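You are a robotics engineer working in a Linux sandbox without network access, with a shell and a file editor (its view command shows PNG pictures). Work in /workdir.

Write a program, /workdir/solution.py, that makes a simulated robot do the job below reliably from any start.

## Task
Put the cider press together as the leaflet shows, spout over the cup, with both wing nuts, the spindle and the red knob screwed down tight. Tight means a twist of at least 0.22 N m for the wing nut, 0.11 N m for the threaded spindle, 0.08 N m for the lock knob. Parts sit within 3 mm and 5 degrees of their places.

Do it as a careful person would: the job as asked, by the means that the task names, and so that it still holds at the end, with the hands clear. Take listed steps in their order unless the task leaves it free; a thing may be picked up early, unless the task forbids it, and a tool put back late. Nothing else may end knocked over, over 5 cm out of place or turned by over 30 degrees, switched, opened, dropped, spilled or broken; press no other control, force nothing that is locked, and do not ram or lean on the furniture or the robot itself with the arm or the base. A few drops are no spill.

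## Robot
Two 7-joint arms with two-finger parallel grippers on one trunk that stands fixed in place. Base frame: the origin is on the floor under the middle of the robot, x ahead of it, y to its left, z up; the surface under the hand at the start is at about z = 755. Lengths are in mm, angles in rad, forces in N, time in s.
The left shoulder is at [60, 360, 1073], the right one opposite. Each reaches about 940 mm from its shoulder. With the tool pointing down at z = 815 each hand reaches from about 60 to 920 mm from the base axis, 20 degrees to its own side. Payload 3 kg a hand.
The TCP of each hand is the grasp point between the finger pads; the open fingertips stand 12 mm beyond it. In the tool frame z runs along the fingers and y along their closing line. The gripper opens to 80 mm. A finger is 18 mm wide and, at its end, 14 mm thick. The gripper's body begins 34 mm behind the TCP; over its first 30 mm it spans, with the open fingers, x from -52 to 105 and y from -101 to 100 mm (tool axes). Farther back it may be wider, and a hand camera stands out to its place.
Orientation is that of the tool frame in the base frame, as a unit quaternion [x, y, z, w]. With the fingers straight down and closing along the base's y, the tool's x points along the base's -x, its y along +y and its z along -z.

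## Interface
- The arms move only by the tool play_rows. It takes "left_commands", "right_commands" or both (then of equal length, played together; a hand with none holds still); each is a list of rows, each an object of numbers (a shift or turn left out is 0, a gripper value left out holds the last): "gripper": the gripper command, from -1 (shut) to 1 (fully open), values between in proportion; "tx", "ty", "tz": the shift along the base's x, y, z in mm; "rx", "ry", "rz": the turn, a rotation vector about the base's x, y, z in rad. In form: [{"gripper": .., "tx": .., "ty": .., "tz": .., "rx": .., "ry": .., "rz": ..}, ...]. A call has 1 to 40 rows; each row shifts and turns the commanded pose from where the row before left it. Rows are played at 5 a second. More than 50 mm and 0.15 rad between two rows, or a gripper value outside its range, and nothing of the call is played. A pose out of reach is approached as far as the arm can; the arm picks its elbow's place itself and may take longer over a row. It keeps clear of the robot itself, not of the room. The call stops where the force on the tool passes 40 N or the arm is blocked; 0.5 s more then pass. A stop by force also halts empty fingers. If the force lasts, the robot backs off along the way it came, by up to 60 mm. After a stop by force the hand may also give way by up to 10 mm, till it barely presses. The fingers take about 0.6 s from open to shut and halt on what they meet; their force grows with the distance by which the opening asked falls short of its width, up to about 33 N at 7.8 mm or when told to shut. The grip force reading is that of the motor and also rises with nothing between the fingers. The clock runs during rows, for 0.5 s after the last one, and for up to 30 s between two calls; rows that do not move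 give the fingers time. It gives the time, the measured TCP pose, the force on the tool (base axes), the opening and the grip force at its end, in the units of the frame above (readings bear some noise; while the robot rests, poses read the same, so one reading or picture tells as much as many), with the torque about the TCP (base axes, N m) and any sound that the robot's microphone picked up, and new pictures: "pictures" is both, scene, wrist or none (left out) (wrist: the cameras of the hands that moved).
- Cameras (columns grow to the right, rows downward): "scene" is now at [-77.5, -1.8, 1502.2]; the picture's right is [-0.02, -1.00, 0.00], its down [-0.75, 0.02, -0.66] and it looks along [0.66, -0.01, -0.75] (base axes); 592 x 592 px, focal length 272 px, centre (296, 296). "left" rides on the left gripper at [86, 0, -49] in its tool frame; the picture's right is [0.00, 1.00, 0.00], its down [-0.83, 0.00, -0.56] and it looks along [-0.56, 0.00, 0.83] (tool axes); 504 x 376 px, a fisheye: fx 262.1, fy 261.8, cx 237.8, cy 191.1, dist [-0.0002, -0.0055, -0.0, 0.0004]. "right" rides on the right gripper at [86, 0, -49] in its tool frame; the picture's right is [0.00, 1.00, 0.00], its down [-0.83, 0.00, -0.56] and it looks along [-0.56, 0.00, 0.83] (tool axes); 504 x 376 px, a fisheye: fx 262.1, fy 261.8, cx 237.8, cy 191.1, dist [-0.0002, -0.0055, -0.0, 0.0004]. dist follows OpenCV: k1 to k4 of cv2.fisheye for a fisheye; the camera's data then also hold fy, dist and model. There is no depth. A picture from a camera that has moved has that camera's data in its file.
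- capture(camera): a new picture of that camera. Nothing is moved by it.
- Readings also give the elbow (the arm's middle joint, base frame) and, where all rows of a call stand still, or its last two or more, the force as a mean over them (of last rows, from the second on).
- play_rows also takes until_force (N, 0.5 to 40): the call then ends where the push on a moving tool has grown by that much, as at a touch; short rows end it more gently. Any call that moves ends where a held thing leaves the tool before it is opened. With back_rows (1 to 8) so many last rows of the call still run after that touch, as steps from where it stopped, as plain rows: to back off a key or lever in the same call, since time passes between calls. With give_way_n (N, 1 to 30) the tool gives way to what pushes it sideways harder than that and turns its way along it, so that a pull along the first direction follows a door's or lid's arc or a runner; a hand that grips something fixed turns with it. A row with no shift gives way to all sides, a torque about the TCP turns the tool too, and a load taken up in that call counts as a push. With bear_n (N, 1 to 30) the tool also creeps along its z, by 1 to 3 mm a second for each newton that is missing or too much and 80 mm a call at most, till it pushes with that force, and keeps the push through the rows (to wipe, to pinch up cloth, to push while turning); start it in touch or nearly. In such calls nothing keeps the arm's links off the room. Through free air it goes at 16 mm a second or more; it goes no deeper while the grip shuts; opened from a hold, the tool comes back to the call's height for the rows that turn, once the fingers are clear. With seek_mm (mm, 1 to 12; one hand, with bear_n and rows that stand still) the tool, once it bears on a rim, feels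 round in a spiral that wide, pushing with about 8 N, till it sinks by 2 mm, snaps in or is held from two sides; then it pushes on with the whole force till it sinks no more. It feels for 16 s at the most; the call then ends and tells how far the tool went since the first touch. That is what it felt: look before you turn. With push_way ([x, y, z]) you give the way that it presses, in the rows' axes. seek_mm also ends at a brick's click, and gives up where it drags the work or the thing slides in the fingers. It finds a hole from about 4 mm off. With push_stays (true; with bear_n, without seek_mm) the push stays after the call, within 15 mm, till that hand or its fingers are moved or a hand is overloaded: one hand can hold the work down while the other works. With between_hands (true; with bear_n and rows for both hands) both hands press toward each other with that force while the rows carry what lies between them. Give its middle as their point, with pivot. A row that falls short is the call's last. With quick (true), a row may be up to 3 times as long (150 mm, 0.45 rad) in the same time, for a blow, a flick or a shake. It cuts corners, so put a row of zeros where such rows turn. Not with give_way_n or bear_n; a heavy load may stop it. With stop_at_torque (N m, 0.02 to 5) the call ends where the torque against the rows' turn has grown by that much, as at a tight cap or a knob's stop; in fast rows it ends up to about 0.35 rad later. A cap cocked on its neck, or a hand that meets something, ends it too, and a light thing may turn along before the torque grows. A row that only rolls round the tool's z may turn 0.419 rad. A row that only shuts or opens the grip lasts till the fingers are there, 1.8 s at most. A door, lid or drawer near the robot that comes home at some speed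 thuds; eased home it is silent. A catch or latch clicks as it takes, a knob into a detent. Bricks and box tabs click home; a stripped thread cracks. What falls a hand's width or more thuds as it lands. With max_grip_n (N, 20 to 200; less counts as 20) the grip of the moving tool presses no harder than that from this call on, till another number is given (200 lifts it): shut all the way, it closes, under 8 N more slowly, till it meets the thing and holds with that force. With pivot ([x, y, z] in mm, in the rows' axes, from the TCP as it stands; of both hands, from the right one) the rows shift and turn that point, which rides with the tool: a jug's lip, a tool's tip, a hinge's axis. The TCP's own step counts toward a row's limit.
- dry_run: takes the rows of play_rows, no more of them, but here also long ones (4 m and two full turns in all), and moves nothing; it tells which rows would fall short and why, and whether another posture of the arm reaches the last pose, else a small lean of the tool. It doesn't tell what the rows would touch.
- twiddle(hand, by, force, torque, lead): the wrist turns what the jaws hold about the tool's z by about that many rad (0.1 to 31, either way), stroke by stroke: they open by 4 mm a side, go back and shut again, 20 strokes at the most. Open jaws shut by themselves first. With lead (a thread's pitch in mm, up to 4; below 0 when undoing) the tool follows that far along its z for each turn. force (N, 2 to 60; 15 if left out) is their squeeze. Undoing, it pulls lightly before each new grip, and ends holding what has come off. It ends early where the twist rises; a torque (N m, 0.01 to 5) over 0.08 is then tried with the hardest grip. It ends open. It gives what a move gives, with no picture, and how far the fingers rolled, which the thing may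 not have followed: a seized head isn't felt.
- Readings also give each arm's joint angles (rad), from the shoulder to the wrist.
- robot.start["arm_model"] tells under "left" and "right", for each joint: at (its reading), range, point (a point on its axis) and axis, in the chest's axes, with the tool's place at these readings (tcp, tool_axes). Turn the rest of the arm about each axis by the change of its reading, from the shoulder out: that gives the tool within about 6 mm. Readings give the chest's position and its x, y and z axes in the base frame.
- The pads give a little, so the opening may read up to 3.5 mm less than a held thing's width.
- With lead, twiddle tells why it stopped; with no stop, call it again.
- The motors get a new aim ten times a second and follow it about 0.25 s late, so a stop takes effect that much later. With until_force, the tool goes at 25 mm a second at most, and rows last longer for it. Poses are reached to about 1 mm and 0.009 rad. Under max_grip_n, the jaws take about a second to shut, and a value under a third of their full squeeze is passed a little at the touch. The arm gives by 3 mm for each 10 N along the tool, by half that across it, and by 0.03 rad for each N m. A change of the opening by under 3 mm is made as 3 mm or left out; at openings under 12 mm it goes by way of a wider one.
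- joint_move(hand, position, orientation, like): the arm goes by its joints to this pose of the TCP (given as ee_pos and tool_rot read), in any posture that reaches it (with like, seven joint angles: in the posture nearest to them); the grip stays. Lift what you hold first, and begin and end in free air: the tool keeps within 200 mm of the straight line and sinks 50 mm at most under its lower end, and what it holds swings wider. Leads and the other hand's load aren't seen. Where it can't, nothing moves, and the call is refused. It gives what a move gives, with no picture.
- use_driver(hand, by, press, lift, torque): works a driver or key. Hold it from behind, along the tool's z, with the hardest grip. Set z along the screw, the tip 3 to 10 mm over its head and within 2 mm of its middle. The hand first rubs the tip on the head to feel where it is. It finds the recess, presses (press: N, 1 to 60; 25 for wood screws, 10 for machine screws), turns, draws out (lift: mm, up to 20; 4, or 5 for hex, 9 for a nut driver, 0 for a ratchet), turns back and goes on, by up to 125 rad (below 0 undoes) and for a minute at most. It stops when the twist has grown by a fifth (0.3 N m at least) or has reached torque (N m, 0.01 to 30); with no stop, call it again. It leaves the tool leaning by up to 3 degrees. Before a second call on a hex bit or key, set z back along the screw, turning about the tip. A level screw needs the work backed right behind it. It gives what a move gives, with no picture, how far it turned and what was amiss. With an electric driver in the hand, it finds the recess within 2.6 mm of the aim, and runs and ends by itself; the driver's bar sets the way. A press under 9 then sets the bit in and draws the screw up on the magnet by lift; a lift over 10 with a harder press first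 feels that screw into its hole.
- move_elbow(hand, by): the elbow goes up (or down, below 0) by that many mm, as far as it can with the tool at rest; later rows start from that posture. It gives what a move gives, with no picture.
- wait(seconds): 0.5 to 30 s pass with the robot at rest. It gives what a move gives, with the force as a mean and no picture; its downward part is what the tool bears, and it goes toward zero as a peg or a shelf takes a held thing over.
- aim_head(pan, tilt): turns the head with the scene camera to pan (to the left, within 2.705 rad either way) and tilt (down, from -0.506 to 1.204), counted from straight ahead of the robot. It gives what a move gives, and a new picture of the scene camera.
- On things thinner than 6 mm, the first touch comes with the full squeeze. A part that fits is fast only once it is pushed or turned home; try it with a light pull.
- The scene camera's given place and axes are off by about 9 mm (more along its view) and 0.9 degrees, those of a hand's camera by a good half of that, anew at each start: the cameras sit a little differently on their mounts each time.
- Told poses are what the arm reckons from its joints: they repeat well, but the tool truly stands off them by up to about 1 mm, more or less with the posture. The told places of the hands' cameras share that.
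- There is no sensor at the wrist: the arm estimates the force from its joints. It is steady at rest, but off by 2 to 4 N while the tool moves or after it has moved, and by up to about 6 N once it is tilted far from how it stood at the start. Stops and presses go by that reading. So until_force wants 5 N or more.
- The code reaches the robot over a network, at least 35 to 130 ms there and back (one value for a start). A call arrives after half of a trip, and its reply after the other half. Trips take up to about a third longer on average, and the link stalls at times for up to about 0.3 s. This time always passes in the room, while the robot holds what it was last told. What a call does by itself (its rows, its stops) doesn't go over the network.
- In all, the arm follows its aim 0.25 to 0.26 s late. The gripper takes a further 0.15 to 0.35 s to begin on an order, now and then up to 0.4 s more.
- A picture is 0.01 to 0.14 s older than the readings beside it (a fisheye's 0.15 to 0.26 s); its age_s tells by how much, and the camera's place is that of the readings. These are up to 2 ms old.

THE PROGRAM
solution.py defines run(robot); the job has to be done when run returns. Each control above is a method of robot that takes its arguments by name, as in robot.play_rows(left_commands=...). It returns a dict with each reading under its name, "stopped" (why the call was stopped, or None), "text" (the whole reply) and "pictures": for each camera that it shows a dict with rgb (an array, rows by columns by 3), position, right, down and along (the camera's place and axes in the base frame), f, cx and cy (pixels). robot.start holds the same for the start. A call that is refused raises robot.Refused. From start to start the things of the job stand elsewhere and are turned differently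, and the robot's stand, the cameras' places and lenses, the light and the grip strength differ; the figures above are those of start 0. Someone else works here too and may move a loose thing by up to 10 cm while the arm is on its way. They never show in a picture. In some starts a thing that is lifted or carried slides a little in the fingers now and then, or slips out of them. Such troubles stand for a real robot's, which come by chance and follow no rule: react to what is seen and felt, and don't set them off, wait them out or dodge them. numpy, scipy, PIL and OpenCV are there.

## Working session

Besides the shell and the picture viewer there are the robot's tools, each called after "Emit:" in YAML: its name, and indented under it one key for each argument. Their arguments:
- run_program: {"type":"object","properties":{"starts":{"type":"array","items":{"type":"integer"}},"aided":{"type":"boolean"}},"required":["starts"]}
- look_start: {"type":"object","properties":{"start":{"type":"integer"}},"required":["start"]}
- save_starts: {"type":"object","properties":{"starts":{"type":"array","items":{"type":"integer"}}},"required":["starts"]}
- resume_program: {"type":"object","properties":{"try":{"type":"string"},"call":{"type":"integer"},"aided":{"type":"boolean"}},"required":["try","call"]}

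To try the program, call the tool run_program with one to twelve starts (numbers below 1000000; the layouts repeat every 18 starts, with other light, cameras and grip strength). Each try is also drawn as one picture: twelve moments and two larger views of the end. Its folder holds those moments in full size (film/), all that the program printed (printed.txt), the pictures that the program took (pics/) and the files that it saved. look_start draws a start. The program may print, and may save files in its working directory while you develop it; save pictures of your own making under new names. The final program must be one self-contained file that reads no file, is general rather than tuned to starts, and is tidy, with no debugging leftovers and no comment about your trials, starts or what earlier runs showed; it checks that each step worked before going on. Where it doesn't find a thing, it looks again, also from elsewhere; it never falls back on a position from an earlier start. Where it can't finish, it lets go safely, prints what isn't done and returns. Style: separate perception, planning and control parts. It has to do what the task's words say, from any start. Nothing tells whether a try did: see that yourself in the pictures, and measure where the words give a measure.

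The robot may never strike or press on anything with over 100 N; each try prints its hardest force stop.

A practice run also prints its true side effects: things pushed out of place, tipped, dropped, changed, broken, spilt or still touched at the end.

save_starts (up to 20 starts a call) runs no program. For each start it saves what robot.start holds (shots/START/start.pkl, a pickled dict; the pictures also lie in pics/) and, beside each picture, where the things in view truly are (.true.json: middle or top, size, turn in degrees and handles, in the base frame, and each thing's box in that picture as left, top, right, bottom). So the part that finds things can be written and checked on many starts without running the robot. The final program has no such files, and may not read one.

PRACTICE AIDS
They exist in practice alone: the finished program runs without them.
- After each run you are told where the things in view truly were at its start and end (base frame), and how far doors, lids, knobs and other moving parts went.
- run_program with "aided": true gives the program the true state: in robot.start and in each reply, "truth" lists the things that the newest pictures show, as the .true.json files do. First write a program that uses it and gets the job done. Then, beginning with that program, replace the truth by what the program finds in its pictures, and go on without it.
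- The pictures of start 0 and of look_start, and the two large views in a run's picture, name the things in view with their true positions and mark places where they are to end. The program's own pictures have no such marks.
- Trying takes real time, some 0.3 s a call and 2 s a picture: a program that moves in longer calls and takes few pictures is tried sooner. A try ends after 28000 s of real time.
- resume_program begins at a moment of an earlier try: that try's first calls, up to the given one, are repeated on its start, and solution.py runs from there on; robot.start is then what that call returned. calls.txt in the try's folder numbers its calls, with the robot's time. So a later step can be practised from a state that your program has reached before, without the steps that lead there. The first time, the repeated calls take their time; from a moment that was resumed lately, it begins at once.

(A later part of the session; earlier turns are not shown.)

Emit:
run_program:
  starts: [0,1,2,3,4,6,9,10,13,14,16,17]
  aided: true

```text
start 0: the program ran to its end; ended at 2064 s after 1238 calls; force stops 2, the hardest at 40 N; side effects: none; picture: runs/031_start0/film.png
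truly, at the start (base frame, mm): enamel juice cup middle [330.0, 145.0, 787.0], turned -90.0 degrees; cup strainer middle [330.0, 235.0, 783.0], turned -90.0 degrees; spouted pan middle [462.0, 190.0, 786.0], turned -90.0 degrees; slatted cage middle [489.0, 345.0, 804.0], turned -167.0 degrees; pressing disc middle [325.0, 338.0, 786.0], turned -95.0 degrees; cross beam middle [520.0, -290.0, 790.0], turned -90.0 degrees; hand wheel middle [420.0, -335.0, 785.0], turned -90.0 degrees; wing nut middle [252.0, -156.0, 763.0], turned -155.0 degrees; wing nut middle [574.0, -369.0, 763.0], turned -176.0 degrees; threaded spindle middle [252.0, -341.0, 766.0], turned -165.0 degrees; lock knob middle [392.0, -192.0, 782.0], turned -88.0 degrees; leaflet middle [770.0, 205.0, 888.0], turned -89.0 degrees; press frame middle [418.0, -20.0, 877.0], turned -90.0 degrees; cider making board middle [415.0, -20.0, 793.0], turned -90.0 degrees
truly, at the end (base frame, mm): enamel juice cup middle [362.0, -19.0, 799.0], turned 164.0 degrees; cup strainer middle [362.0, -19.0, 815.0], turned 134.0 degrees; spouted pan middle [438.0, -20.0, 842.0], turned -91.0 degrees; slatted cage middle [453.0, -20.0, 877.0], turned -161.0 degrees; pressing disc middle [453.0, -20.0, 911.0], turned 173.0 degrees; cross beam middle [452.0, -19.0, 972.0], turned -90.0 degrees; hand wheel middle [420.0, -335.0, 785.0], turned -90.0 degrees; wing nut middle [451.0, -120.0, 989.0], turned -121.0 degrees; wing nut middle [451.0, 80.0, 997.0], turned -61.0 degrees; threaded spindle middle [252.0, -341.0, 766.0], turned -165.0 degrees; lock knob middle [392.0, -192.0, 782.0], turned -88.0 degrees; press frame middle [419.0, -20.0, 877.0], turned -90.0 degrees; cider making board middle [415.0, -20.0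, 793.0], turned -90.0 degrees
345 the press is not where it was.
931 the nut 2 has slipped out.
1066 the nut 2 is not to be found.
n swing
    return self.act("joint_move", hand=self.side, position=(goal[:3, 3] - self.offset).tolist(),
           ~~~~~~~~^^^^^^^^^^^^^^^^^^^^^^^^^^^^^^^^^^^^^^^^^^^^^^^^^^^^^^^^^^^^^^^^^^^^^^^^^^^^^
                    orientation=Rotation.from_matrix(goal[:3, :3]).as_quat().tolist(),
                    ^^^^^^^^^^^^^^^^^^^^^^^^^^^^^^^^^^^^^^^^^^^^^^^^^^^^^^^^^^^^^^^^^^
                    like=posture.tolist())["stopped"]
                    ^^^^^^^^^^^^^^^^^^^^^^
  File "solution.py", line 1786, in act
    return self.link.call(control, **arguments)
           ~~~~~~~~~~~~~~^^^^^^^^^^^^^^^^^^^^^^
  File "solution.py", line 2406, in _logged
    if time.time()-_S['t0']>globals().get('REAL',3300) or _S['n']-_S['n0']>1600: raise RuntimeError('watchdog')
                                                                                 ^^^^^^^^^^^^^^^^^^^^^^^^^^^^^^
RuntimeError: watchdog

sim 2063 real 3405 cpu 365

start 1: the program ran to its end; ended at 1409 s after 933 calls; force stops 2, the hardest at 40 N; side effects: none; picture: runs/031_start1/film.png
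truly, at the start (base frame, mm): enamel juice cup middle [563.0, 58.0, 787.0], turned 149.0 degrees; cup strainer middle [580.0, 135.0, 783.0], turned -90.0 degrees; spouted pan middle [712.0, 90.0, 786.0], turned -90.0 degrees; slatted cage middle [736.0, 234.0, 804.0], turned -49.0 degrees; pressing disc middle [563.0, 296.0, 782.0], turned 116.0 degrees; cross beam middle [770.0, -390.0, 790.0], turned -90.0 degrees; hand wheel middle [670.0, -435.0, 785.0], turned -90.0 degrees; wing nut middle [564.0, -282.0, 775.0], turned -153.0 degrees; wing nut middle [517.0, -183.0, 764.0], turned 4.0 degrees; threaded spindle middle [486.0, -265.0, 766.0], turned -178.0 degrees; lock knob middle [489.0, -328.0, 770.0], turned 129.0 degrees; press frame middle [668.0, -120.0, 877.0], turned -90.0 degrees
truly, at the end (base frame, mm): enamel juice cup middle [611.0, -119.0, 799.0], turned 160.0 degrees; cup strainer middle [612.0, -119.0, 815.0], turned -106.0 degrees; spouted pan middle [688.0, -119.0, 842.0], turned -90.0 degrees; slatted cage middle [702.0, -119.0, 877.0], turned -136.0 degrees; pressing disc middle [702.0, -118.0, 911.0], turned -18.0 degrees; cross beam middle [701.0, -119.0, 972.0], turned -91.0 degrees; hand wheel middle [568.0, 17.0, 773.0], turned 50.0 degrees; wing nut middle [701.0, -20.0, 989.0], turned 46.0 degrees; wing nut middle [700.0, -220.0, 989.0], turned 158.0 degrees; threaded spindle middle [701.0, -119.0, 988.0], turned 93.0 degrees; lock knob middle [489.0, -328.0, 770.0], turned 129.0 degrees
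truly, parts that move: serving turntable turns from 0 (shut) to 360 (open) degrees: -0 at the start, -0 to -0 on the way, -0 at the end
342 the beam has moved.
770 a move was stopped: stopped in row 4 (right hand): the held thing left the tool; 
915 the wheel does not go in.
1024 a move was stopped: stopped in row 1 (right hand): the force on the tool passed i
Not done: wheel, knob.
sim 1409 real 2990 cpu 201

start 2: the program ran to its end; ended at 1723 s after 1100 calls; force stops 2, the hardest at 40 N; side effects: press spindle is still touched; picture: runs/031_start2/film.png
truly, at the start (base frame, mm): enamel juice cup middle [655.0, 159.0, 787.0], turned -78.0 degrees; cup strainer middle [680.0, 235.0, 783.0], turned -90.0 degrees; spouted pan middle [812.0, 190.0, 786.0], turned -90.0 degrees; slatted cage middle [861.0, 327.0, 804.0], turned -87.0 degrees; pressing disc middle [673.0, 358.0, 786.0], turned -147.0 degrees; cross beam middle [870.0, -290.0, 790.0], turned -90.0 degrees; hand wheel middle [770.0, -335.0, 785.0], turned -90.0 degrees; wing nut middle [735.0, -212.0, 775.0], turned -17.0 degrees; wing nut middle [578.0, -179.0, 763.0], turned 97.0 degrees; threaded spindle middle [785.0, -205.0, 819.0], turned -90.0 degrees; lock knob middle [613.0, -231.0, 769.0], turned -63.0 degrees; press frame middle [768.0, -20.0, 877.0], turned -90.0 degrees; cider making board middle [765.0, -20.0, 793.0], turned -90.0 degrees
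truly, at the end (base frame, mm): enamel juice cup middle [675.0, -30.0, 799.0], turned -110.0 degrees; cup strainer middle [676.0, -31.0, 815.0], turned -123.0 degrees; spouted pan middle [750.0, -34.0, 842.0], turned -92.0 degrees; slatted cage middle [763.0, -34.0, 877.0], turned -74.0 degrees; pressing disc middle [764.0, -35.0, 911.0], turned 95.0 degrees; cross beam middle [764.0, -35.0, 972.0], turned -94.0 degrees; hand wheel middle [769.0, -335.0, 785.0], turned -90.0 degrees; wing nut middle [769.0, 65.0, 989.0], turned 108.0 degrees; wing nut middle [758.0, -134.0, 989.0], turned 105.0 degrees; threaded spindle middle [764.0, -35.0, 981.0], turned -117.0 degrees; lock knob middle [611.0, -220.0, 769.0], turned -92.0 degrees; press frame middle [732.0, -33.0, 877.0], turned -93.0 degrees; cider making board middle [764.0, -20.0, 793.0], turned -90.0 degrees
411 a move was stopped: stopped in row 1 (right hand): the force on the tool passed i
602 the fingers missed the nut 2.
646 a move was stopped: stopped (right hand): the arm was blocked; the commanded pose
1034 the spindle does not draw tight.
, stop_at_torque=0.6)
  File "solution.py", line 1811, in roll
    return self.rows([(0, 0, -sink / count, 0, 0, -angle / count)] * count, **options)
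           ~~~~~~~~~^^^^^^^^^^^^^^^^^^^^^^^^^^^^^^^^^^^^^^^^^^^^^^^^^^^^^^^^^^^^^^^^^^
  File "solution.py", line 1794, in rows
    stopped = self.act("play_rows", **{f"{self.side}_commands": rows[k:k + 40]}, **options)["stopped"]
              ~~~~~~~~^^^^^^^^^^^^^^^^^^^^^^^^^^^^^^^^^^^^^^^^^^^^^^^^^^^^^^^^^^^^^^^^^^^^^
  File "solution.py", line 1786, in act
    return self.link.call(control, **arguments)
           ~~~~~~~~~~~~~~^^^^^^^^^^^^^^^^^^^^^^
  File "solution.py", line 2406, in _logged
    if time.time()-_S['t0']>globals().get('REAL',3300) or _S['n']-_S['n0']>1600: raise RuntimeError('watchdog')
                                                                                 ^^^^^^^^^^^^^^^^^^^^^^^^^^^^^^
RuntimeError: watchdog

sim 1723 real 3402 cpu 151

start 3: the program ran to its end; ended at 1249 s after 845 calls; force stops 1, the hardest at 40 N; side effects: none; picture: runs/031_start3/film.png
truly, at the start (base frame, mm): enamel juice cup middle [630.0, 195.0, 787.0], turned -90.0 degrees; cup strainer middle [630.0, 285.0, 783.0], turned -90.0 degrees; spouted pan middle [762.0, 240.0, 786.0], turned -90.0 degrees; slatted cage middle [758.0, 397.0, 804.0], turned -40.0 degrees; pressing disc middle [591.0, 393.0, 786.0], turned 136.0 degrees; cross beam middle [820.0, -240.0, 790.0], turned -90.0 degrees; hand wheel middle [720.0, -285.0, 785.0], turned -90.0 degrees; wing nut middle [635.0, -143.0, 775.0], turned 152.0 degrees; wing nut middle [569.0, -60.0, 765.0], turned 172.0 degrees; threaded spindle middle [689.0, -159.0, 778.0], turned -177.0 degrees; lock knob middle [557.0, -269.0, 770.0], turned 32.0 degrees; press frame middle [718.0, 30.0, 877.0], turned -90.0 degrees; cider making board middle [715.0, 30.0, 793.0],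 turned -90.0 degrees
truly, at the end (base frame, mm): enamel juice cup middle [661.0, 30.0, 799.0], turned -104.0 degrees; cup strainer middle [661.0, 30.0, 815.0], turned -77.0 degrees; spouted pan middle [738.0, 30.0, 842.0], turned -90.0 degrees; slatted cage middle [752.0, 30.0, 877.0], turned -119.0 degrees; pressing disc middle [752.0, 30.0, 911.0], turned 130.0 degrees; cross beam middle [751.0, 30.0, 972.0], turned 90.0 degrees; hand wheel middle [720.0, -285.0, 785.0], turned -90.0 degrees; wing nut middle [751.0, 130.0, 989.0], turned 42.0 degrees; wing nut middle [750.0, -70.0, 989.0], turned 101.0 degrees; threaded spindle middle [616.0, 150.0, 778.0], turned 48.0 degrees; lock knob middle [557.0, -269.0, 770.0], turned 32.0 degrees
318 the fingers missed the beam.
420 the fingers missed the nut 1.
841 the spindle has moved.
Not done: spindle, wheel, knob.
sim 1249 real 2308 cpu 192

start 4: the program ran to its end; ended at 170 s after 81 calls; force stops 0; side effects: none; picture: runs/031_start4/film.png
truly, at the start (base frame, mm): enamel juice cup middle [630.0, 45.0, 787.0], turned -90.0 degrees; cup strainer middle [555.0, 118.0, 769.0], turned -158.0 degrees; spouted pan middle [762.0, 90.0, 786.0], turned -90.0 degrees; slatted cage middle [794.0, 237.0, 804.0], turned -161.0 degrees; pressing disc middle [584.0, 242.0, 786.0], turned 122.0 degrees; cross beam middle [820.0, -390.0, 790.0], turned -90.0 degrees; hand wheel middle [720.0, -435.0, 785.0], turned -90.0 degrees; wing nut middle [554.0, -237.0, 763.0], turned 177.0 degrees; wing nut middle [556.0, -453.0, 763.0], turned 109.0 degrees; threaded spindle middle [684.0, -287.0, 778.0], turned -103.0 degrees; lock knob middle [591.0, -174.0, 782.0], turned 131.0 degrees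; press frame middle [718.0, -120.0, 877.0], turned -90.0 degrees; cider making board middle [715.0, -120.0, 793.0], turned -90.0 degrees
truly, at the end (base frame, mm): enamel juice cup middle [630.0, 45.0, 787.0], turned -90.0 degrees; cup strainer middle [555.0, 118.0, 769.0], turned -158.0 degrees; spouted pan middle [762.0, 90.0, 786.0], turned -90.0 degrees; slatted cage middle [794.0, 237.0, 804.0], turned -161.0 degrees; pressing disc middle [584.0, 242.0, 786.0], turned 122.0 degrees; cross beam middle [820.0, -390.0, 790.0], turned -90.0 degrees; hand wheel middle [720.0, -435.0, 785.0], turned -90.0 degrees; wing nut middle [554.0, -237.0, 763.0], turned 177.0 degrees; wing nut middle [556.0, -453.0, 763.0], turned 109.0 degrees; threaded spindle middle [684.0, -287.0, 778.0], turned -103.0 degrees; lock knob middle [591.0, -174.0, 782.0], turned 131.0 degrees; press frame middle [718.0, -120.0, 877.0], turned -90.0 degrees; cider making board middle [715.0, -120.0, 793.0], turned -90.0 degrees
51 the frame is not in sight.
Not done: cup, strainer, pan, cage, disc, beam, nut 1, nut 2, spindle, wheel, knob.
sim 170 real 339 cpu 43

start 6: the program ran to its end; ended at 2112 s after 1337 calls; force stops 1, the hardest at 40 N; side effects: none; picture: runs/031_start6/film.png
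truly, at the start (base frame, mm): enamel juice cup middle [630.0, 45.0, 787.0], turned -90.0 degrees; cup strainer middle [630.0, 135.0, 783.0], turned -90.0 degrees; spouted pan middle [762.0, 90.0, 786.0], turned -90.0 degrees; slatted cage middle [799.0, 247.0, 804.0], turned 161.0 degrees; pressing disc middle [563.0, 270.0, 782.0], turned 78.0 degrees; cross beam middle [820.0, -390.0, 790.0], turned -90.0 degrees; hand wheel middle [720.0, -435.0, 785.0], turned -90.0 degrees; wing nut middle [593.0, -265.0, 775.0], turned -70.0 degrees; wing nut middle [687.0, -274.0, 775.0], turned 101.0 degrees; threaded spindle middle [727.0, -278.0, 778.0], turned -173.0 degrees; lock knob middle [557.0, -174.0, 770.0], turned -174.0 degrees; press frame middle [718.0, -120.0, 877.0], turned -90.0 degrees; cider making board middle [715.0, -120.0, 793.0], turned -90.0 degrees
truly, at the end (base frame, mm): enamel juice cup middle [660.0, -121.0, 799.0], turned -105.0 degrees; cup strainer middle [661.0, -120.0, 815.0], turned -102.0 degrees; spouted pan middle [737.0, -120.0, 842.0], turned -90.0 degrees; slatted cage middle [751.0, -120.0, 877.0], turned 83.0 degrees; pressing disc middle [751.0, -120.0, 911.0], turned -160.0 degrees; cross beam middle [750.0, -119.0, 972.0], turned -90.0 degrees; hand wheel middle [720.0, -435.0, 785.0], turned -90.0 degrees; wing nut middle [750.0, -20.0, 997.0], turned 16.0 degrees; wing nut middle [750.0, -220.0, 989.0], turned -11.0 degrees; threaded spindle middle [726.0, -278.0, 778.0], turned 170.0 degrees; lock knob middle [557.0, -174.0, 770.0], turned -174.0 degrees; press frame middle [718.0, -120.0, 877.0], turned -90.0 degrees; leaflet middle [1039.0, 107.0, 888.0], turned -85.0 degrees; cider making board middle [715.0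, -120.0, 793.0], turned -90.0 degrees
222 the cage has moved.
391 a move was stopped: stopped in row 1 (right hand): the force on the tool passed i
425 the fingers missed the nut 1.
736 the nut 2 has slipped out.
874 the nut 2 is not to be found.
n swing
    return self.act("joint_move", hand=self.side, position=(goal[:3, 3] - self.offset).tolist(),
           ~~~~~~~~^^^^^^^^^^^^^^^^^^^^^^^^^^^^^^^^^^^^^^^^^^^^^^^^^^^^^^^^^^^^^^^^^^^^^^^^^^^^^
                    orientation=Rotation.from_matrix(goal[:3, :3]).as_quat().tolist(),
                    ^^^^^^^^^^^^^^^^^^^^^^^^^^^^^^^^^^^^^^^^^^^^^^^^^^^^^^^^^^^^^^^^^^
                    like=posture.tolist())["stopped"]
                    ^^^^^^^^^^^^^^^^^^^^^^
  File "solution.py", line 1786, in act
    return self.link.call(control, **arguments)
           ~~~~~~~~~~~~~~^^^^^^^^^^^^^^^^^^^^^^
  File "solution.py", line 2406, in _logged
    if time.time()-_S['t0']>globals().get('REAL',3300) or _S['n']-_S['n0']>1600: raise RuntimeError('watchdog')
                                                                                 ^^^^^^^^^^^^^^^^^^^^^^^^^^^^^^
RuntimeError: watchdog

sim 2112 real 3405 cpu 396

start 9: the program ran to its end; ended at 1986 s after 1261 calls; force stops 0; side effects: none; picture: runs/031_start9/film.png
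truly, at the start (base frame, mm): enamel juice cup middle [680.0, 145.0, 787.0], turned -90.0 degrees; cup strainer middle [680.0, 235.0, 783.0], turned -90.0 degrees; spouted pan middle [812.0, 190.0, 786.0], turned -90.0 degrees; slatted cage middle [868.0, 348.0, 804.0], turned -64.0 degrees; pressing disc middle [678.0, 324.0, 786.0], turned -176.0 degrees; cross beam middle [870.0, -290.0, 790.0], turned -90.0 degrees; hand wheel middle [770.0, -335.0, 785.0], turned -90.0 degrees; wing nut middle [619.0, -120.0, 765.0], turned -172.0 degrees; wing nut middle [580.0, -278.0, 763.0], turned 117.0 degrees; threaded spindle middle [715.0, -198.0, 778.0], turned 127.0 degrees; lock knob middle [820.0, -200.0, 782.0], turned 154.0 degrees
truly, at the end (base frame, mm): enamel juice cup middle [674.0, -38.0, 799.0], turned -29.0 degrees; cup strainer middle [675.0, -37.0, 815.0], turned -132.0 degrees; spouted pan middle [750.0, -32.0, 842.0], turned -87.0 degrees; slatted cage middle [764.0, -31.0, 877.0], turned -34.0 degrees; pressing disc middle [764.0, -31.0, 911.0], turned -98.0 degrees; cross beam middle [764.0, -31.0, 972.0], turned -87.0 degrees; hand wheel middle [770.0, -335.0, 785.0], turned -90.0 degrees; wing nut middle [879.0, 4.0, 775.0], turned 107.0 degrees; wing nut middle [769.0, -131.0, 989.0], turned 110.0 degrees; threaded spindle middle [730.0, -183.0, 778.0], turned 48.0 degrees; lock knob middle [820.0, -200.0, 782.0], turned 154.0 degrees; press frame middle [731.0, -33.0, 877.0], turned -86.0 degrees; cider making board middle [765.0, -20.0, 793.0], turned -90.0 degrees
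277 the cage has moved.
604 a move was stopped: stopped in row 3 (right hand): the held thing left the tool; 
637 the nut 2 has moved.
669 a move was stopped: stopped (right hand): the held thing left the tool; the comma
788 the nut 2 is not to be found.
n swing
    return self.act("joint_move", hand=self.side, position=(goal[:3, 3] - self.offset).tolist(),
           ~~~~~~~~^^^^^^^^^^^^^^^^^^^^^^^^^^^^^^^^^^^^^^^^^^^^^^^^^^^^^^^^^^^^^^^^^^^^^^^^^^^^^
                    orientation=Rotation.from_matrix(goal[:3, :3]).as_quat().tolist(),
                    ^^^^^^^^^^^^^^^^^^^^^^^^^^^^^^^^^^^^^^^^^^^^^^^^^^^^^^^^^^^^^^^^^^
                    like=posture.tolist())["stopped"]
                    ^^^^^^^^^^^^^^^^^^^^^^
  File "solution.py", line 1786, in act
    return self.link.call(control, **arguments)
           ~~~~~~~~~~~~~~^^^^^^^^^^^^^^^^^^^^^^
  File "solution.py", line 2406, in _logged
    if time.time()-_S['t0']>globals().get('REAL',3300) or _S['n']-_S['n0']>1600: raise RuntimeError('watchdog')
                                                                                 ^^^^^^^^^^^^^^^^^^^^^^^^^^^^^^
RuntimeError: watchdog

sim 1986 real 3402 cpu 332

start 10: the program ran to its end; ended at 1747 s after 1027 calls; force stops 1, the hardest at 40 N; side effects: none; picture: runs/031_start10/film.png
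truly, at the start (base frame, mm): enamel juice cup middle [654.0, 251.0, 787.0], turned -152.0 degrees; cup strainer middle [680.0, 335.0, 783.0], turned -90.0 degrees; spouted pan middle [812.0, 290.0, 786.0], turned -90.0 degrees; slatted cage middle [857.0, 433.0, 804.0], turned -57.0 degrees; pressing disc middle [658.0, 497.0, 782.0], turned -59.0 degrees; cross beam middle [870.0, -190.0, 790.0], turned -90.0 degrees; hand wheel middle [770.0, -235.0, 785.0], turned -90.0 degrees; wing nut middle [680.0, -40.0, 778.0], turned -90.0 degrees; wing nut middle [597.0, -36.0, 763.0], turned 173.0 degrees; threaded spindle middle [626.0, -113.0, 772.0], turned 160.0 degrees; lock knob middle [604.0, -181.0, 770.0], turned 28.0 degrees; press frame middle [768.0, 80.0, 877.0], turned -90.0 degrees; cider making board middle [765.0, 80.0, 793.0], turned -90.0 degrees
truly, at the end (base frame, mm): enamel juice cup middle [674.0, 106.0, 799.0], turned -160.0 degrees; cup strainer middle [675.0, 106.0, 815.0], turned -36.0 degrees; spouted pan middle [748.0, 93.0, 842.0], turned -99.0 degrees; slatted cage middle [759.0, 91.0, 877.0], turned -59.0 degrees; pressing disc middle [759.0, 92.0, 911.0], turned 156.0 degrees; cross beam middle [761.0, 90.0, 972.0], turned -100.0 degrees; hand wheel middle [770.0, -235.0, 785.0], turned -90.0 degrees; wing nut middle [779.0, 189.0, 989.0], turned -145.0 degrees; wing nut middle [743.0, -7.0, 989.0], turned 8.0 degrees; threaded spindle middle [761.0, 90.0, 980.0], turned 160.0 degrees; lock knob middle [604.0, -181.0, 770.0], turned 28.0 degrees; press frame middle [729.0, 97.0, 877.0], turned -101.0 degrees; cider making board middle [765.0, 80.0, 793.0], turned -90.0 degrees
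324 the beam cannot be grasped as it lies.
953 the spindle does not draw tight.
^^^^^^^^^^^^^^^^^^^^^
  File "solution.py", line 1811, in roll
    return self.rows([(0, 0, -sink / count, 0, 0, -angle / count)] * count, **options)
           ~~~~~~~~~^^^^^^^^^^^^^^^^^^^^^^^^^^^^^^^^^^^^^^^^^^^^^^^^^^^^^^^^^^^^^^^^^^
  File "solution.py", line 1794, in rows
    stopped = self.act("play_rows", **{f"{self.side}_commands": rows[k:k + 40]}, **options)["stopped"]
              ~~~~~~~~^^^^^^^^^^^^^^^^^^^^^^^^^^^^^^^^^^^^^^^^^^^^^^^^^^^^^^^^^^^^^^^^^^^^^
  File "solution.py", line 1786, in act
    return self.link.call(control, **arguments)
           ~~~~~~~~~~~~~~^^^^^^^^^^^^^^^^^^^^^^
  File "solution.py", line 2406, in _logged
    if time.time()-_S['t0']>globals().get('REAL',3300) or _S['n']-_S['n0']>1600: raise RuntimeError('watchdog')
                                                                                 ^^^^^^^^^^^^^^^^^^^^^^^^^^^^^^
RuntimeError: watchdog

sim 1747 real 3401 cpu 171

start 13: the program ran to its end; ended at 1628 s after 1012 calls; force stops 0; side effects: none; picture: runs/031_start13/film.png
truly, at the start (base frame, mm): enamel juice cup middle [630.0, 195.0, 787.0], turned -90.0 degrees; cup strainer middle [555.0, 290.0, 768.0], turned 112.0 degrees; spouted pan middle [762.0, 240.0, 786.0], turned -90.0 degrees; slatted cage middle [814.0, 416.0, 804.0], turned 176.0 degrees; pressing disc middle [592.0, 419.0, 786.0], turned 176.0 degrees; cross beam middle [820.0, -240.0, 790.0], turned -90.0 degrees; hand wheel middle [720.0, -285.0, 785.0], turned -90.0 degrees; wing nut middle [536.0, -38.0, 763.0], turned -123.0 degrees; wing nut middle [776.0, -130.0, 775.0], turned 92.0 degrees; threaded spindle middle [703.0,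 -127.0, 778.0], turned -11.0 degrees; lock knob middle [537.0, -150.0, 770.0], turned -54.0 degrees; press frame middle [718.0, 30.0, 877.0], turned -90.0 degrees; cider making board middle [715.0, 30.0, 793.0], turned -90.0 degrees
truly, at the end (base frame, mm): enamel juice cup middle [660.0, 33.0, 799.0], turned -105.0 degrees; cup strainer middle [661.0, 32.0, 815.0], turned 81.0 degrees; spouted pan middle [735.0, 31.0, 842.0], turned -91.0 degrees; slatted cage middle [748.0, 31.0, 877.0], turned -172.0 degrees; pressing disc middle [748.0, 32.0, 911.0], turned 179.0 degrees; cross beam middle [749.0, 32.0, 972.0], turned 88.0 degrees; hand wheel middle [749.0, 32.0, 1016.0], turned 15.0 degrees; wing nut middle [745.0, -69.0, 989.0], turned 119.0 degrees; wing nut middle [752.0, 131.0, 989.0], turned -39.0 degrees; threaded spindle middle [749.0, 32.0, 980.0], turned -78.0 degrees; lock knob middle [749.0, 32.0, 1039.0], turned 51.0 degrees
961 the fingers missed the spindle.
1256 the spindle does not draw tight.
The press is put together.
sim 1628 real 3093 cpu 279

start 14: the program ran to its end; ended at 808 s after 565 calls; force stops 0; side effects: none; picture: runs/031_start14/film.png
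truly, at the start (base frame, mm): enamel juice cup middle [580.0, 95.0, 787.0], turned -90.0 degrees; cup strainer middle [508.0, 179.0, 769.0], turned 131.0 degrees; spouted pan middle [712.0, 140.0, 786.0], turned -90.0 degrees; slatted cage middle [720.0, 265.0, 804.0], turned -90.0 degrees; pressing disc middle [546.0, 321.0, 786.0], turned -134.0 degrees; cross beam middle [770.0, -340.0, 790.0], turned -90.0 degrees; hand wheel middle [670.0, -385.0, 785.0], turned -90.0 degrees; wing nut middle [537.0, -263.0, 774.0], turned 37.0 degrees; wing nut middle [599.0, -234.0, 775.0], turned 114.0 degrees; threaded spindle middle [717.0, -235.0, 781.0], turned -142.0 degrees; lock knob middle [511.0, -400.0, 770.0], turned -92.0 degrees; press frame middle [668.0, -70.0, 877.0], turned -90.0 degrees; cider making board middle [665.0, -70.0, 793.0], turned -90.0 degrees
truly, at the end (base frame, mm): enamel juice cup middle [612.0, -70.0, 799.0], turned -54.0 degrees; cup strainer middle [612.0, -71.0, 815.0], turned -60.0 degrees; spouted pan middle [687.0, -70.0, 842.0], turned -90.0 degrees; slatted cage middle [700.0, -70.0, 877.0], turned 179.0 degrees; pressing disc middle [700.0, -69.0, 911.0], turned -127.0 degrees; cross beam middle [547.0, 71.0, 782.0], turned 96.0 degrees; hand wheel middle [670.0, -385.0, 785.0], turned -90.0 degrees; wing nut middle [537.0, -263.0, 774.0], turned 37.0 degrees; wing nut middle [600.0, -236.0, 775.0], turned 114.0 degrees; threaded spindle middle [717.0, -235.0, 781.0], turned -143.0 degrees; lock knob middle [511.0, -400.0, 770.0], turned -92.0 degrees
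94 the cup has moved.
334 the press is not where it was.
452 the fingers met something on the way to the beam.
468 the beam has moved.
Not done: beam, nut 1, nut 2, spindle, wheel, knob.
sim 808 real 1729 cpu 150

start 16: the program ran to its end; ended at 1070 s after 631 calls; force stops 2, the hardest at 40 N; side effects: none; picture: runs/031_start16/film.png
truly, at the start (base frame, mm): enamel juice cup middle [630.0, 145.0, 787.0], turned -90.0 degrees; cup strainer middle [556.0, 256.0, 769.0], turned 53.0 degrees; spouted pan middle [762.0, 190.0, 786.0], turned -90.0 degrees; slatted cage middle [829.0, 340.0, 804.0], turned 129.0 degrees; pressing disc middle [653.0, 367.0, 786.0], turned 96.0 degrees; cross beam middle [820.0, -290.0, 790.0], turned -90.0 degrees; hand wheel middle [720.0, -335.0, 785.0], turned -90.0 degrees; wing nut middle [753.0, -175.0, 775.0], turned 94.0 degrees; wing nut middle [679.0, -208.0, 775.0], turned 147.0 degrees; threaded spindle middle [570.0, -207.0, 771.0], turned -138.0 degrees; lock knob middle [581.0, -114.0, 782.0], turned -12.0 degrees; press frame middle [718.0, -20.0, 877.0], turned -90.0 degrees; cider making board middle [715.0, -20.0, 793.0], turned -90.0 degrees
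truly, at the end (base frame, mm): enamel juice cup middle [648.0, -31.0, 799.0], turned -25.0 degrees; cup strainer middle [647.0, -30.0, 815.0], turned -138.0 degrees; spouted pan middle [724.0, -27.0, 842.0], turned -86.0 degrees; slatted cage middle [738.0, -26.0, 877.0], turned 150.0 degrees; pressing disc middle [739.0, -25.0, 911.0], turned 119.0 degrees; cross beam middle [815.0, 260.0, 782.0], turned 136.0 degrees; hand wheel middle [720.0, -335.0, 785.0], turned -90.0 degrees; wing nut middle [616.0, -379.0, 775.0], turned 15.0 degrees; wing nut middle [679.0, -208.0, 775.0], turned 147.0 degrees; threaded spindle middle [570.0, -206.0, 771.0], turned -140.0 degrees; lock knob middle [581.0, -114.0, 782.0], turned -12.0 degrees
493 the fingers missed the beam.
521 the press is not where it was.
657 the beam has moved.
Not done: beam, nut 1, nut 2, spindle, wheel, knob.
sim 1070 real 2478 cpu 210

start 17: the program ran to its end; ended at 790 s after 512 calls; force stops 2, the hardest at 40 N; side effects: none; picture: runs/031_start17/film.png
truly, at the start (base frame, mm): enamel juice cup middle [530.0, 245.0, 787.0], turned -90.0 degrees; cup strainer middle [451.0, 61.0, 769.0], turned -23.0 degrees; spouted pan middle [662.0, 290.0, 786.0], turned -90.0 degrees; slatted cage middle [728.0, 459.0, 804.0], turned -136.0 degrees; pressing disc middle [517.0, 422.0, 786.0], turned -18.0 degrees; cross beam middle [720.0, -190.0, 790.0], turned -90.0 degrees; hand wheel middle [620.0, -235.0, 785.0], turned -90.0 degrees; wing nut middle [443.0, -173.0, 763.0], turned -33.0 degrees; wing nut middle [505.0, -83.0, 775.0], turned 43.0 degrees; threaded spindle middle [663.0, -103.0, 778.0], turned -26.0 degrees; lock knob middle [447.0, -83.0,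 770.0], turned 18.0 degrees; press frame middle [618.0, 80.0, 877.0], turned -90.0 degrees; cider making board middle [615.0, 80.0, 793.0], turned -90.0 degrees
truly, at the end (base frame, mm): enamel juice cup middle [562.0, 80.0, 799.0], turned -106.0 degrees; cup strainer middle [563.0, 79.0, 815.0], turned 136.0 degrees; spouted pan middle [637.0, 80.0, 842.0], turned -88.0 degrees; slatted cage middle [651.0, 81.0, 877.0], turned -118.0 degrees; pressing disc middle [651.0, 82.0, 911.0], turned -29.0 degrees; cross beam middle [720.0, 362.0, 782.0], turned -66.0 degrees; hand wheel middle [620.0, -235.0, 785.0], turned -90.0 degrees; wing nut middle [443.0, -173.0, 763.0], turned -33.0 degrees; wing nut middle [505.0, -83.0, 775.0], turned 43.0 degrees; threaded spindle middle [663.0, -103.0, 778.0], turned -26.0 degrees; lock knob middle [447.0, -83.0, 770.0], turned 18.0 degrees
315 the press is not where it was.
410 a move was stopped: stopped (right hand): the force on the tool passed its limit 
458 the beam has moved.
561 a move was stopped: stopped in row 4 (left hand): the held thing left the tool; t
Not done: beam, nut 1, nut 2, spindle, wheel, knob.
sim 790 real 1627 cpu 168
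```

```bash
cd /workdir; ls -d runs/031*
```

```text
runs/031_start0
runs/031_start1
runs/031_start10
runs/031_start13
runs/031_start14
runs/031_start16
runs/031_start17
runs/031_start2
runs/031_start3
runs/031_start4
runs/031_start6
runs/031_start9
```

```bash
cd /workdir; ls; wc -l src/*; ls runs | tail -15; cat dev/ov.sh dev/lg.sh; cat dev/log.py
```

```text
__pycache__
dev
pics
runs
shots
solution.py
src
start0
tmp
   190 src/a_geometry.py
   196 src/b_models.py
    58 src/c0_colour.py
   233 src/c1_fit.py
    42 src/c2_board.py
   313 src/c3_search.py
   287 src/d1_arm.py
   358 src/d2_grasp.py
   158 src/e1_hand.py
   228 src/e2_bench.py
   244 src/e3_fitter.py
    87 src/f_job.py
  2394 total
028_start11
029_start11
030_start11
031_start0
031_start1
031_start10
031_start13
031_start14
031_start16
031_start17
031_start2
031_start3
031_start4
031_start6
031_start9
#!/bin/sh
# ov.sh run: one line overview
grep -E "== (drag|fetch|seat|screw|lay_down|draw_frame|recover)|   misfit|SETB|GRASP" /workdir/runs/$1/log.txt | sed -e 's/(call \([0-9]*\))/#\1/; s/== //; s/  */ /g; s/\.[0-9] / /; s/.*misfit/m/; s/.*GRASP [a-z]*\( [12]\)\?/G/; s/ out\[\[0.0, 0.0, [0-9.]*\]\]//; s/ [0-9.]*s$//; s/ seat=True//; s/ deg//; s/ mm//' | tr '\n' '|'; echo
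#!/bin/sh
# lg.sh run from to [maxlines]: compact log excerpt between two times
awk -v a=$2 -v b=$3 '$1>=a && $1<=b' /workdir/runs/$1/log.txt | grep -v "== aim\|== misfit\|== insert" | sed -e 's/left_mean force.*//; s/right_mean force.*//; s/stopped in row [0-9]* ([a-z]* hand): the force on the tool cha.*/TOUCH/; s/  */ /g; s/\[ /[/g; s/ \]/]/g; s/ [0-9.]*s$//; s/ q7=[-0-9.]*//' | cut -c1-${5:-190} | head -${4:-80}


# ---------------- dev logging
import pickle, time, traceback, copy
np.set_printoptions(precision=1,suppress=True,linewidth=200)
_L=open('log.txt','w'); _S=dict(n=0,pic=0,t=0.0,truth={},link=None,bench=None); _SEEN=[]
def _log(*a): print(f"{_S['t']:6.1f}",*a,file=_L,flush=True)
_call=Link.call
def _logged(self,control,**a):
    _S['n']+=1; _S['link']=self
    _S.setdefault('t0',time.time()); _S.setdefault('n0',_S['n'])
    if time.time()-_S['t0']>globals().get('REAL',3300) or _S['n']-_S['n0']>1600: raise RuntimeError('watchdog')
    try: r=_call(self,control,**a)
    except Setback as e: _log(f"  #{_S['n']} REFUSED {control} {e}"); _S['n']-=1; raise
    R=self.readings; _S['t']=R['time_s']
    if r.get('truth'): _S['truth']=r['truth']
    if control=='capture': return r
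    if control!='wait':
        skip=('_ee_pos','_tool_rot','_wrist','_opening','_finger','_joint angles','_elbow','chest','head pan','time_s','joints allow')
        extra=[l for l in r['text'].split('\n') if l.strip() and not any(s in l.split(':')[0] for s in skip)]
        h=a.get('hand') or ('left' if 'left_commands' in a else 'right')
        o={k:v for k,v in a.items() if k in('until_force','seek_mm','stop_at_torque','bear_n','give_way_n')}
        rows=a.get(h+'_commands') or []; tot=np.array([sum(x.get(k,0) for x in rows) for k in('tx','ty','tz')]); rot=np.array([sum(x.get(k,0) for x in rows) for k in('rx','ry','rz')])/DEG
        _log(f"  #{_S['n']} {control[:4]} {h[0]}",*([tot] if tot.any() else []),*(['R',rot] if abs(rot).max()>.5 else []),*o,f"-> {np.array(R[h+'_ee_pos'])} F{np.array(R[h+'_wrist_force'])} Tz{R[h+'_wrist_torque'][2]} o{R[h+'_opening']} q7={R[h+'_joint angles'][6]:.2f}",*[e[:150] for e in extra])
    return r
Link.call=_logged
_look=Hand.look
def _look2(self):
    p=_look(self); p.n=_S['pic']; _S['pic']+=1; d=self.link.readings['pictures'][self.side]
    pickle.dump(dict(pic=d,side=self.side,opening=p.opening,truth=_S['truth'],call=_S['n'],t=_S['t']),open(f'snap_{p.n:03d}.pkl','wb')); return p
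Hand.look=_look2
_TN={'cup':'juice cup','beam':'cross beam','frame':'press frame'}
def _err(name,pose):
    k=kind_of(name); c=carry(pose,SHAPES[k].middle); ts=[t for t in _S['truth'] or [] if _TN.get(k,k) in t['name']]
    if not ts: return ''
    t=min(ts,key=lambda t:norm(t['centre']-c)); return f"err{c-t['centre']} tilt{t['tilt']}"
def _wrap(fn,label,parse):
    def w(*a,**k):
        t0=time.process_time(); name,pics,things=parse(a); before=dict(things); m=fn(*a,**k)
        _SEEN.append(dict(label=label,name=name,pics=[p.n for p in pics],pose=m and m.pose,things=before,mounts=[(p.mount.error,p.mount.white) for p in pics],t=_S['t'],args=[x for x in a if isinstance(x,(np.ndarray,tuple))],members=list(_S['bench'].press)))
        pickle.dump(_SEEN,open('seen.pkl','wb'))
        _log(f"[{len(_SEEN)-1}] {label} {name} p{[p.n for p in pics]}",'NONE' if m is None else f"{carry(m.pose,shape_of(name).middle)} y{yaw_of(m.pose)/DEG:.1f} t{tilt_of(m.pose)/DEG:.1f} c{m.colour:.1f} e{m.edges:.2f} s{m.seen:.1f} {_err(name,m.pose)}",f'{time.process_time()-t0:.1f}s')
        return m
    return w
find_part=_wrap(find_part,'find',lambda a:a[:3]); track=_wrap(track,'track',lambda a:a[:3])
track_press=_wrap(track_press,'press',lambda a:('frame',a[0],a[1])); find_held=_wrap(find_held,'held',lambda a:(a[0],[a[1]],a[2]))
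_cg=choose_grasp
def choose_grasp(name,things,stances,failed):
    t0=time.process_time(); c=_cg(name,things,stances,failed)
    _log('GRASP',name,c and f"{c[0].side} seat={c[2]} cost{c[1].cost:.1f} {np.round(c[1].style,1)} w{c[1].width:.1f} o{c[1].opening:.1f} out{np.round(c[1].way_out).tolist()}",f'{time.process_time()-t0:.1f}s')
    pickle.dump((name,dict(things),{s.side:s.posture for s in stances}),open(f"plan_{name.replace(' ','')}.pkl",'wb')); return c
def _step(cls,name):
    fn=getattr(cls,name)
    def w(self,*a,**k):
        arg=[x if isinstance(x,str) else (x.load.name if x.load else x.side) for x in a if isinstance(x,(str,Hand))]
        if name in('fetch','seat','screw','lay_down','draw_frame','recover'):
            b=self.bench; pickle.dump(dict(things=dict(b.things),press=list(b.press),hands={s:(h.mount.error,h.mount.white,h.offset,h.load and dict(h.load.__dict__)) for s,h in b.hands.items()}),open(f"state_{_S['n']:04d}.pkl",'wb'))
        _log('==',name,*arg,f"(call {_S['n']})")
        try: r=fn(self,*a,**k)
        except Setback as e:
            if not hasattr(e,'told'): e.told=1; _log('SETBACK',e)
            raise
        if name in('misfit',): _log('   misfit %.1f mm %.1f deg'%(r[0],r[1]/DEG))
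        if name=='aim': _log('   aim',(r-a[0].pose)[:3,3],rotation_between(a[0].pose,r)/DEG,'held',a[0].load.held[:3,3],a[0].load.held[:3,2]*100)
        return r
    setattr(cls,name,w)
for _n in('drag','fetch','seat','screw','lay_down','draw_frame','recover','aim','insert','wind'): _step(Fitter,_n)
for _n in('survey','misfit'): _step(Scout,_n)
_binit=Bench.__init__
def _binit2(self,robot): _binit(self,robot); _S['bench']=self
Bench.__init__=_binit2
_run=run
def run(robot):
    t0=time.time()
    try: _run(robot)
    except Exception: print(traceback.format_exc()[-900:]); _log(traceback.format_exc())
    print('sim %.0f real %.0f cpu %.0f'%(_S['t'],time.time()-t0,time.process_time()))
_said={}
_print=print
def print(*a,**k):
    if 'file' not in k and a and str(a[0]).startswith('Setback'):
        _said[a[0]]=_said.get(a[0],0)+1
        if _said[a[0]]>1: return
        a=(f"{_S['t']:.0f} "+a[0][9:90],)
    _print(*a,**k)
```

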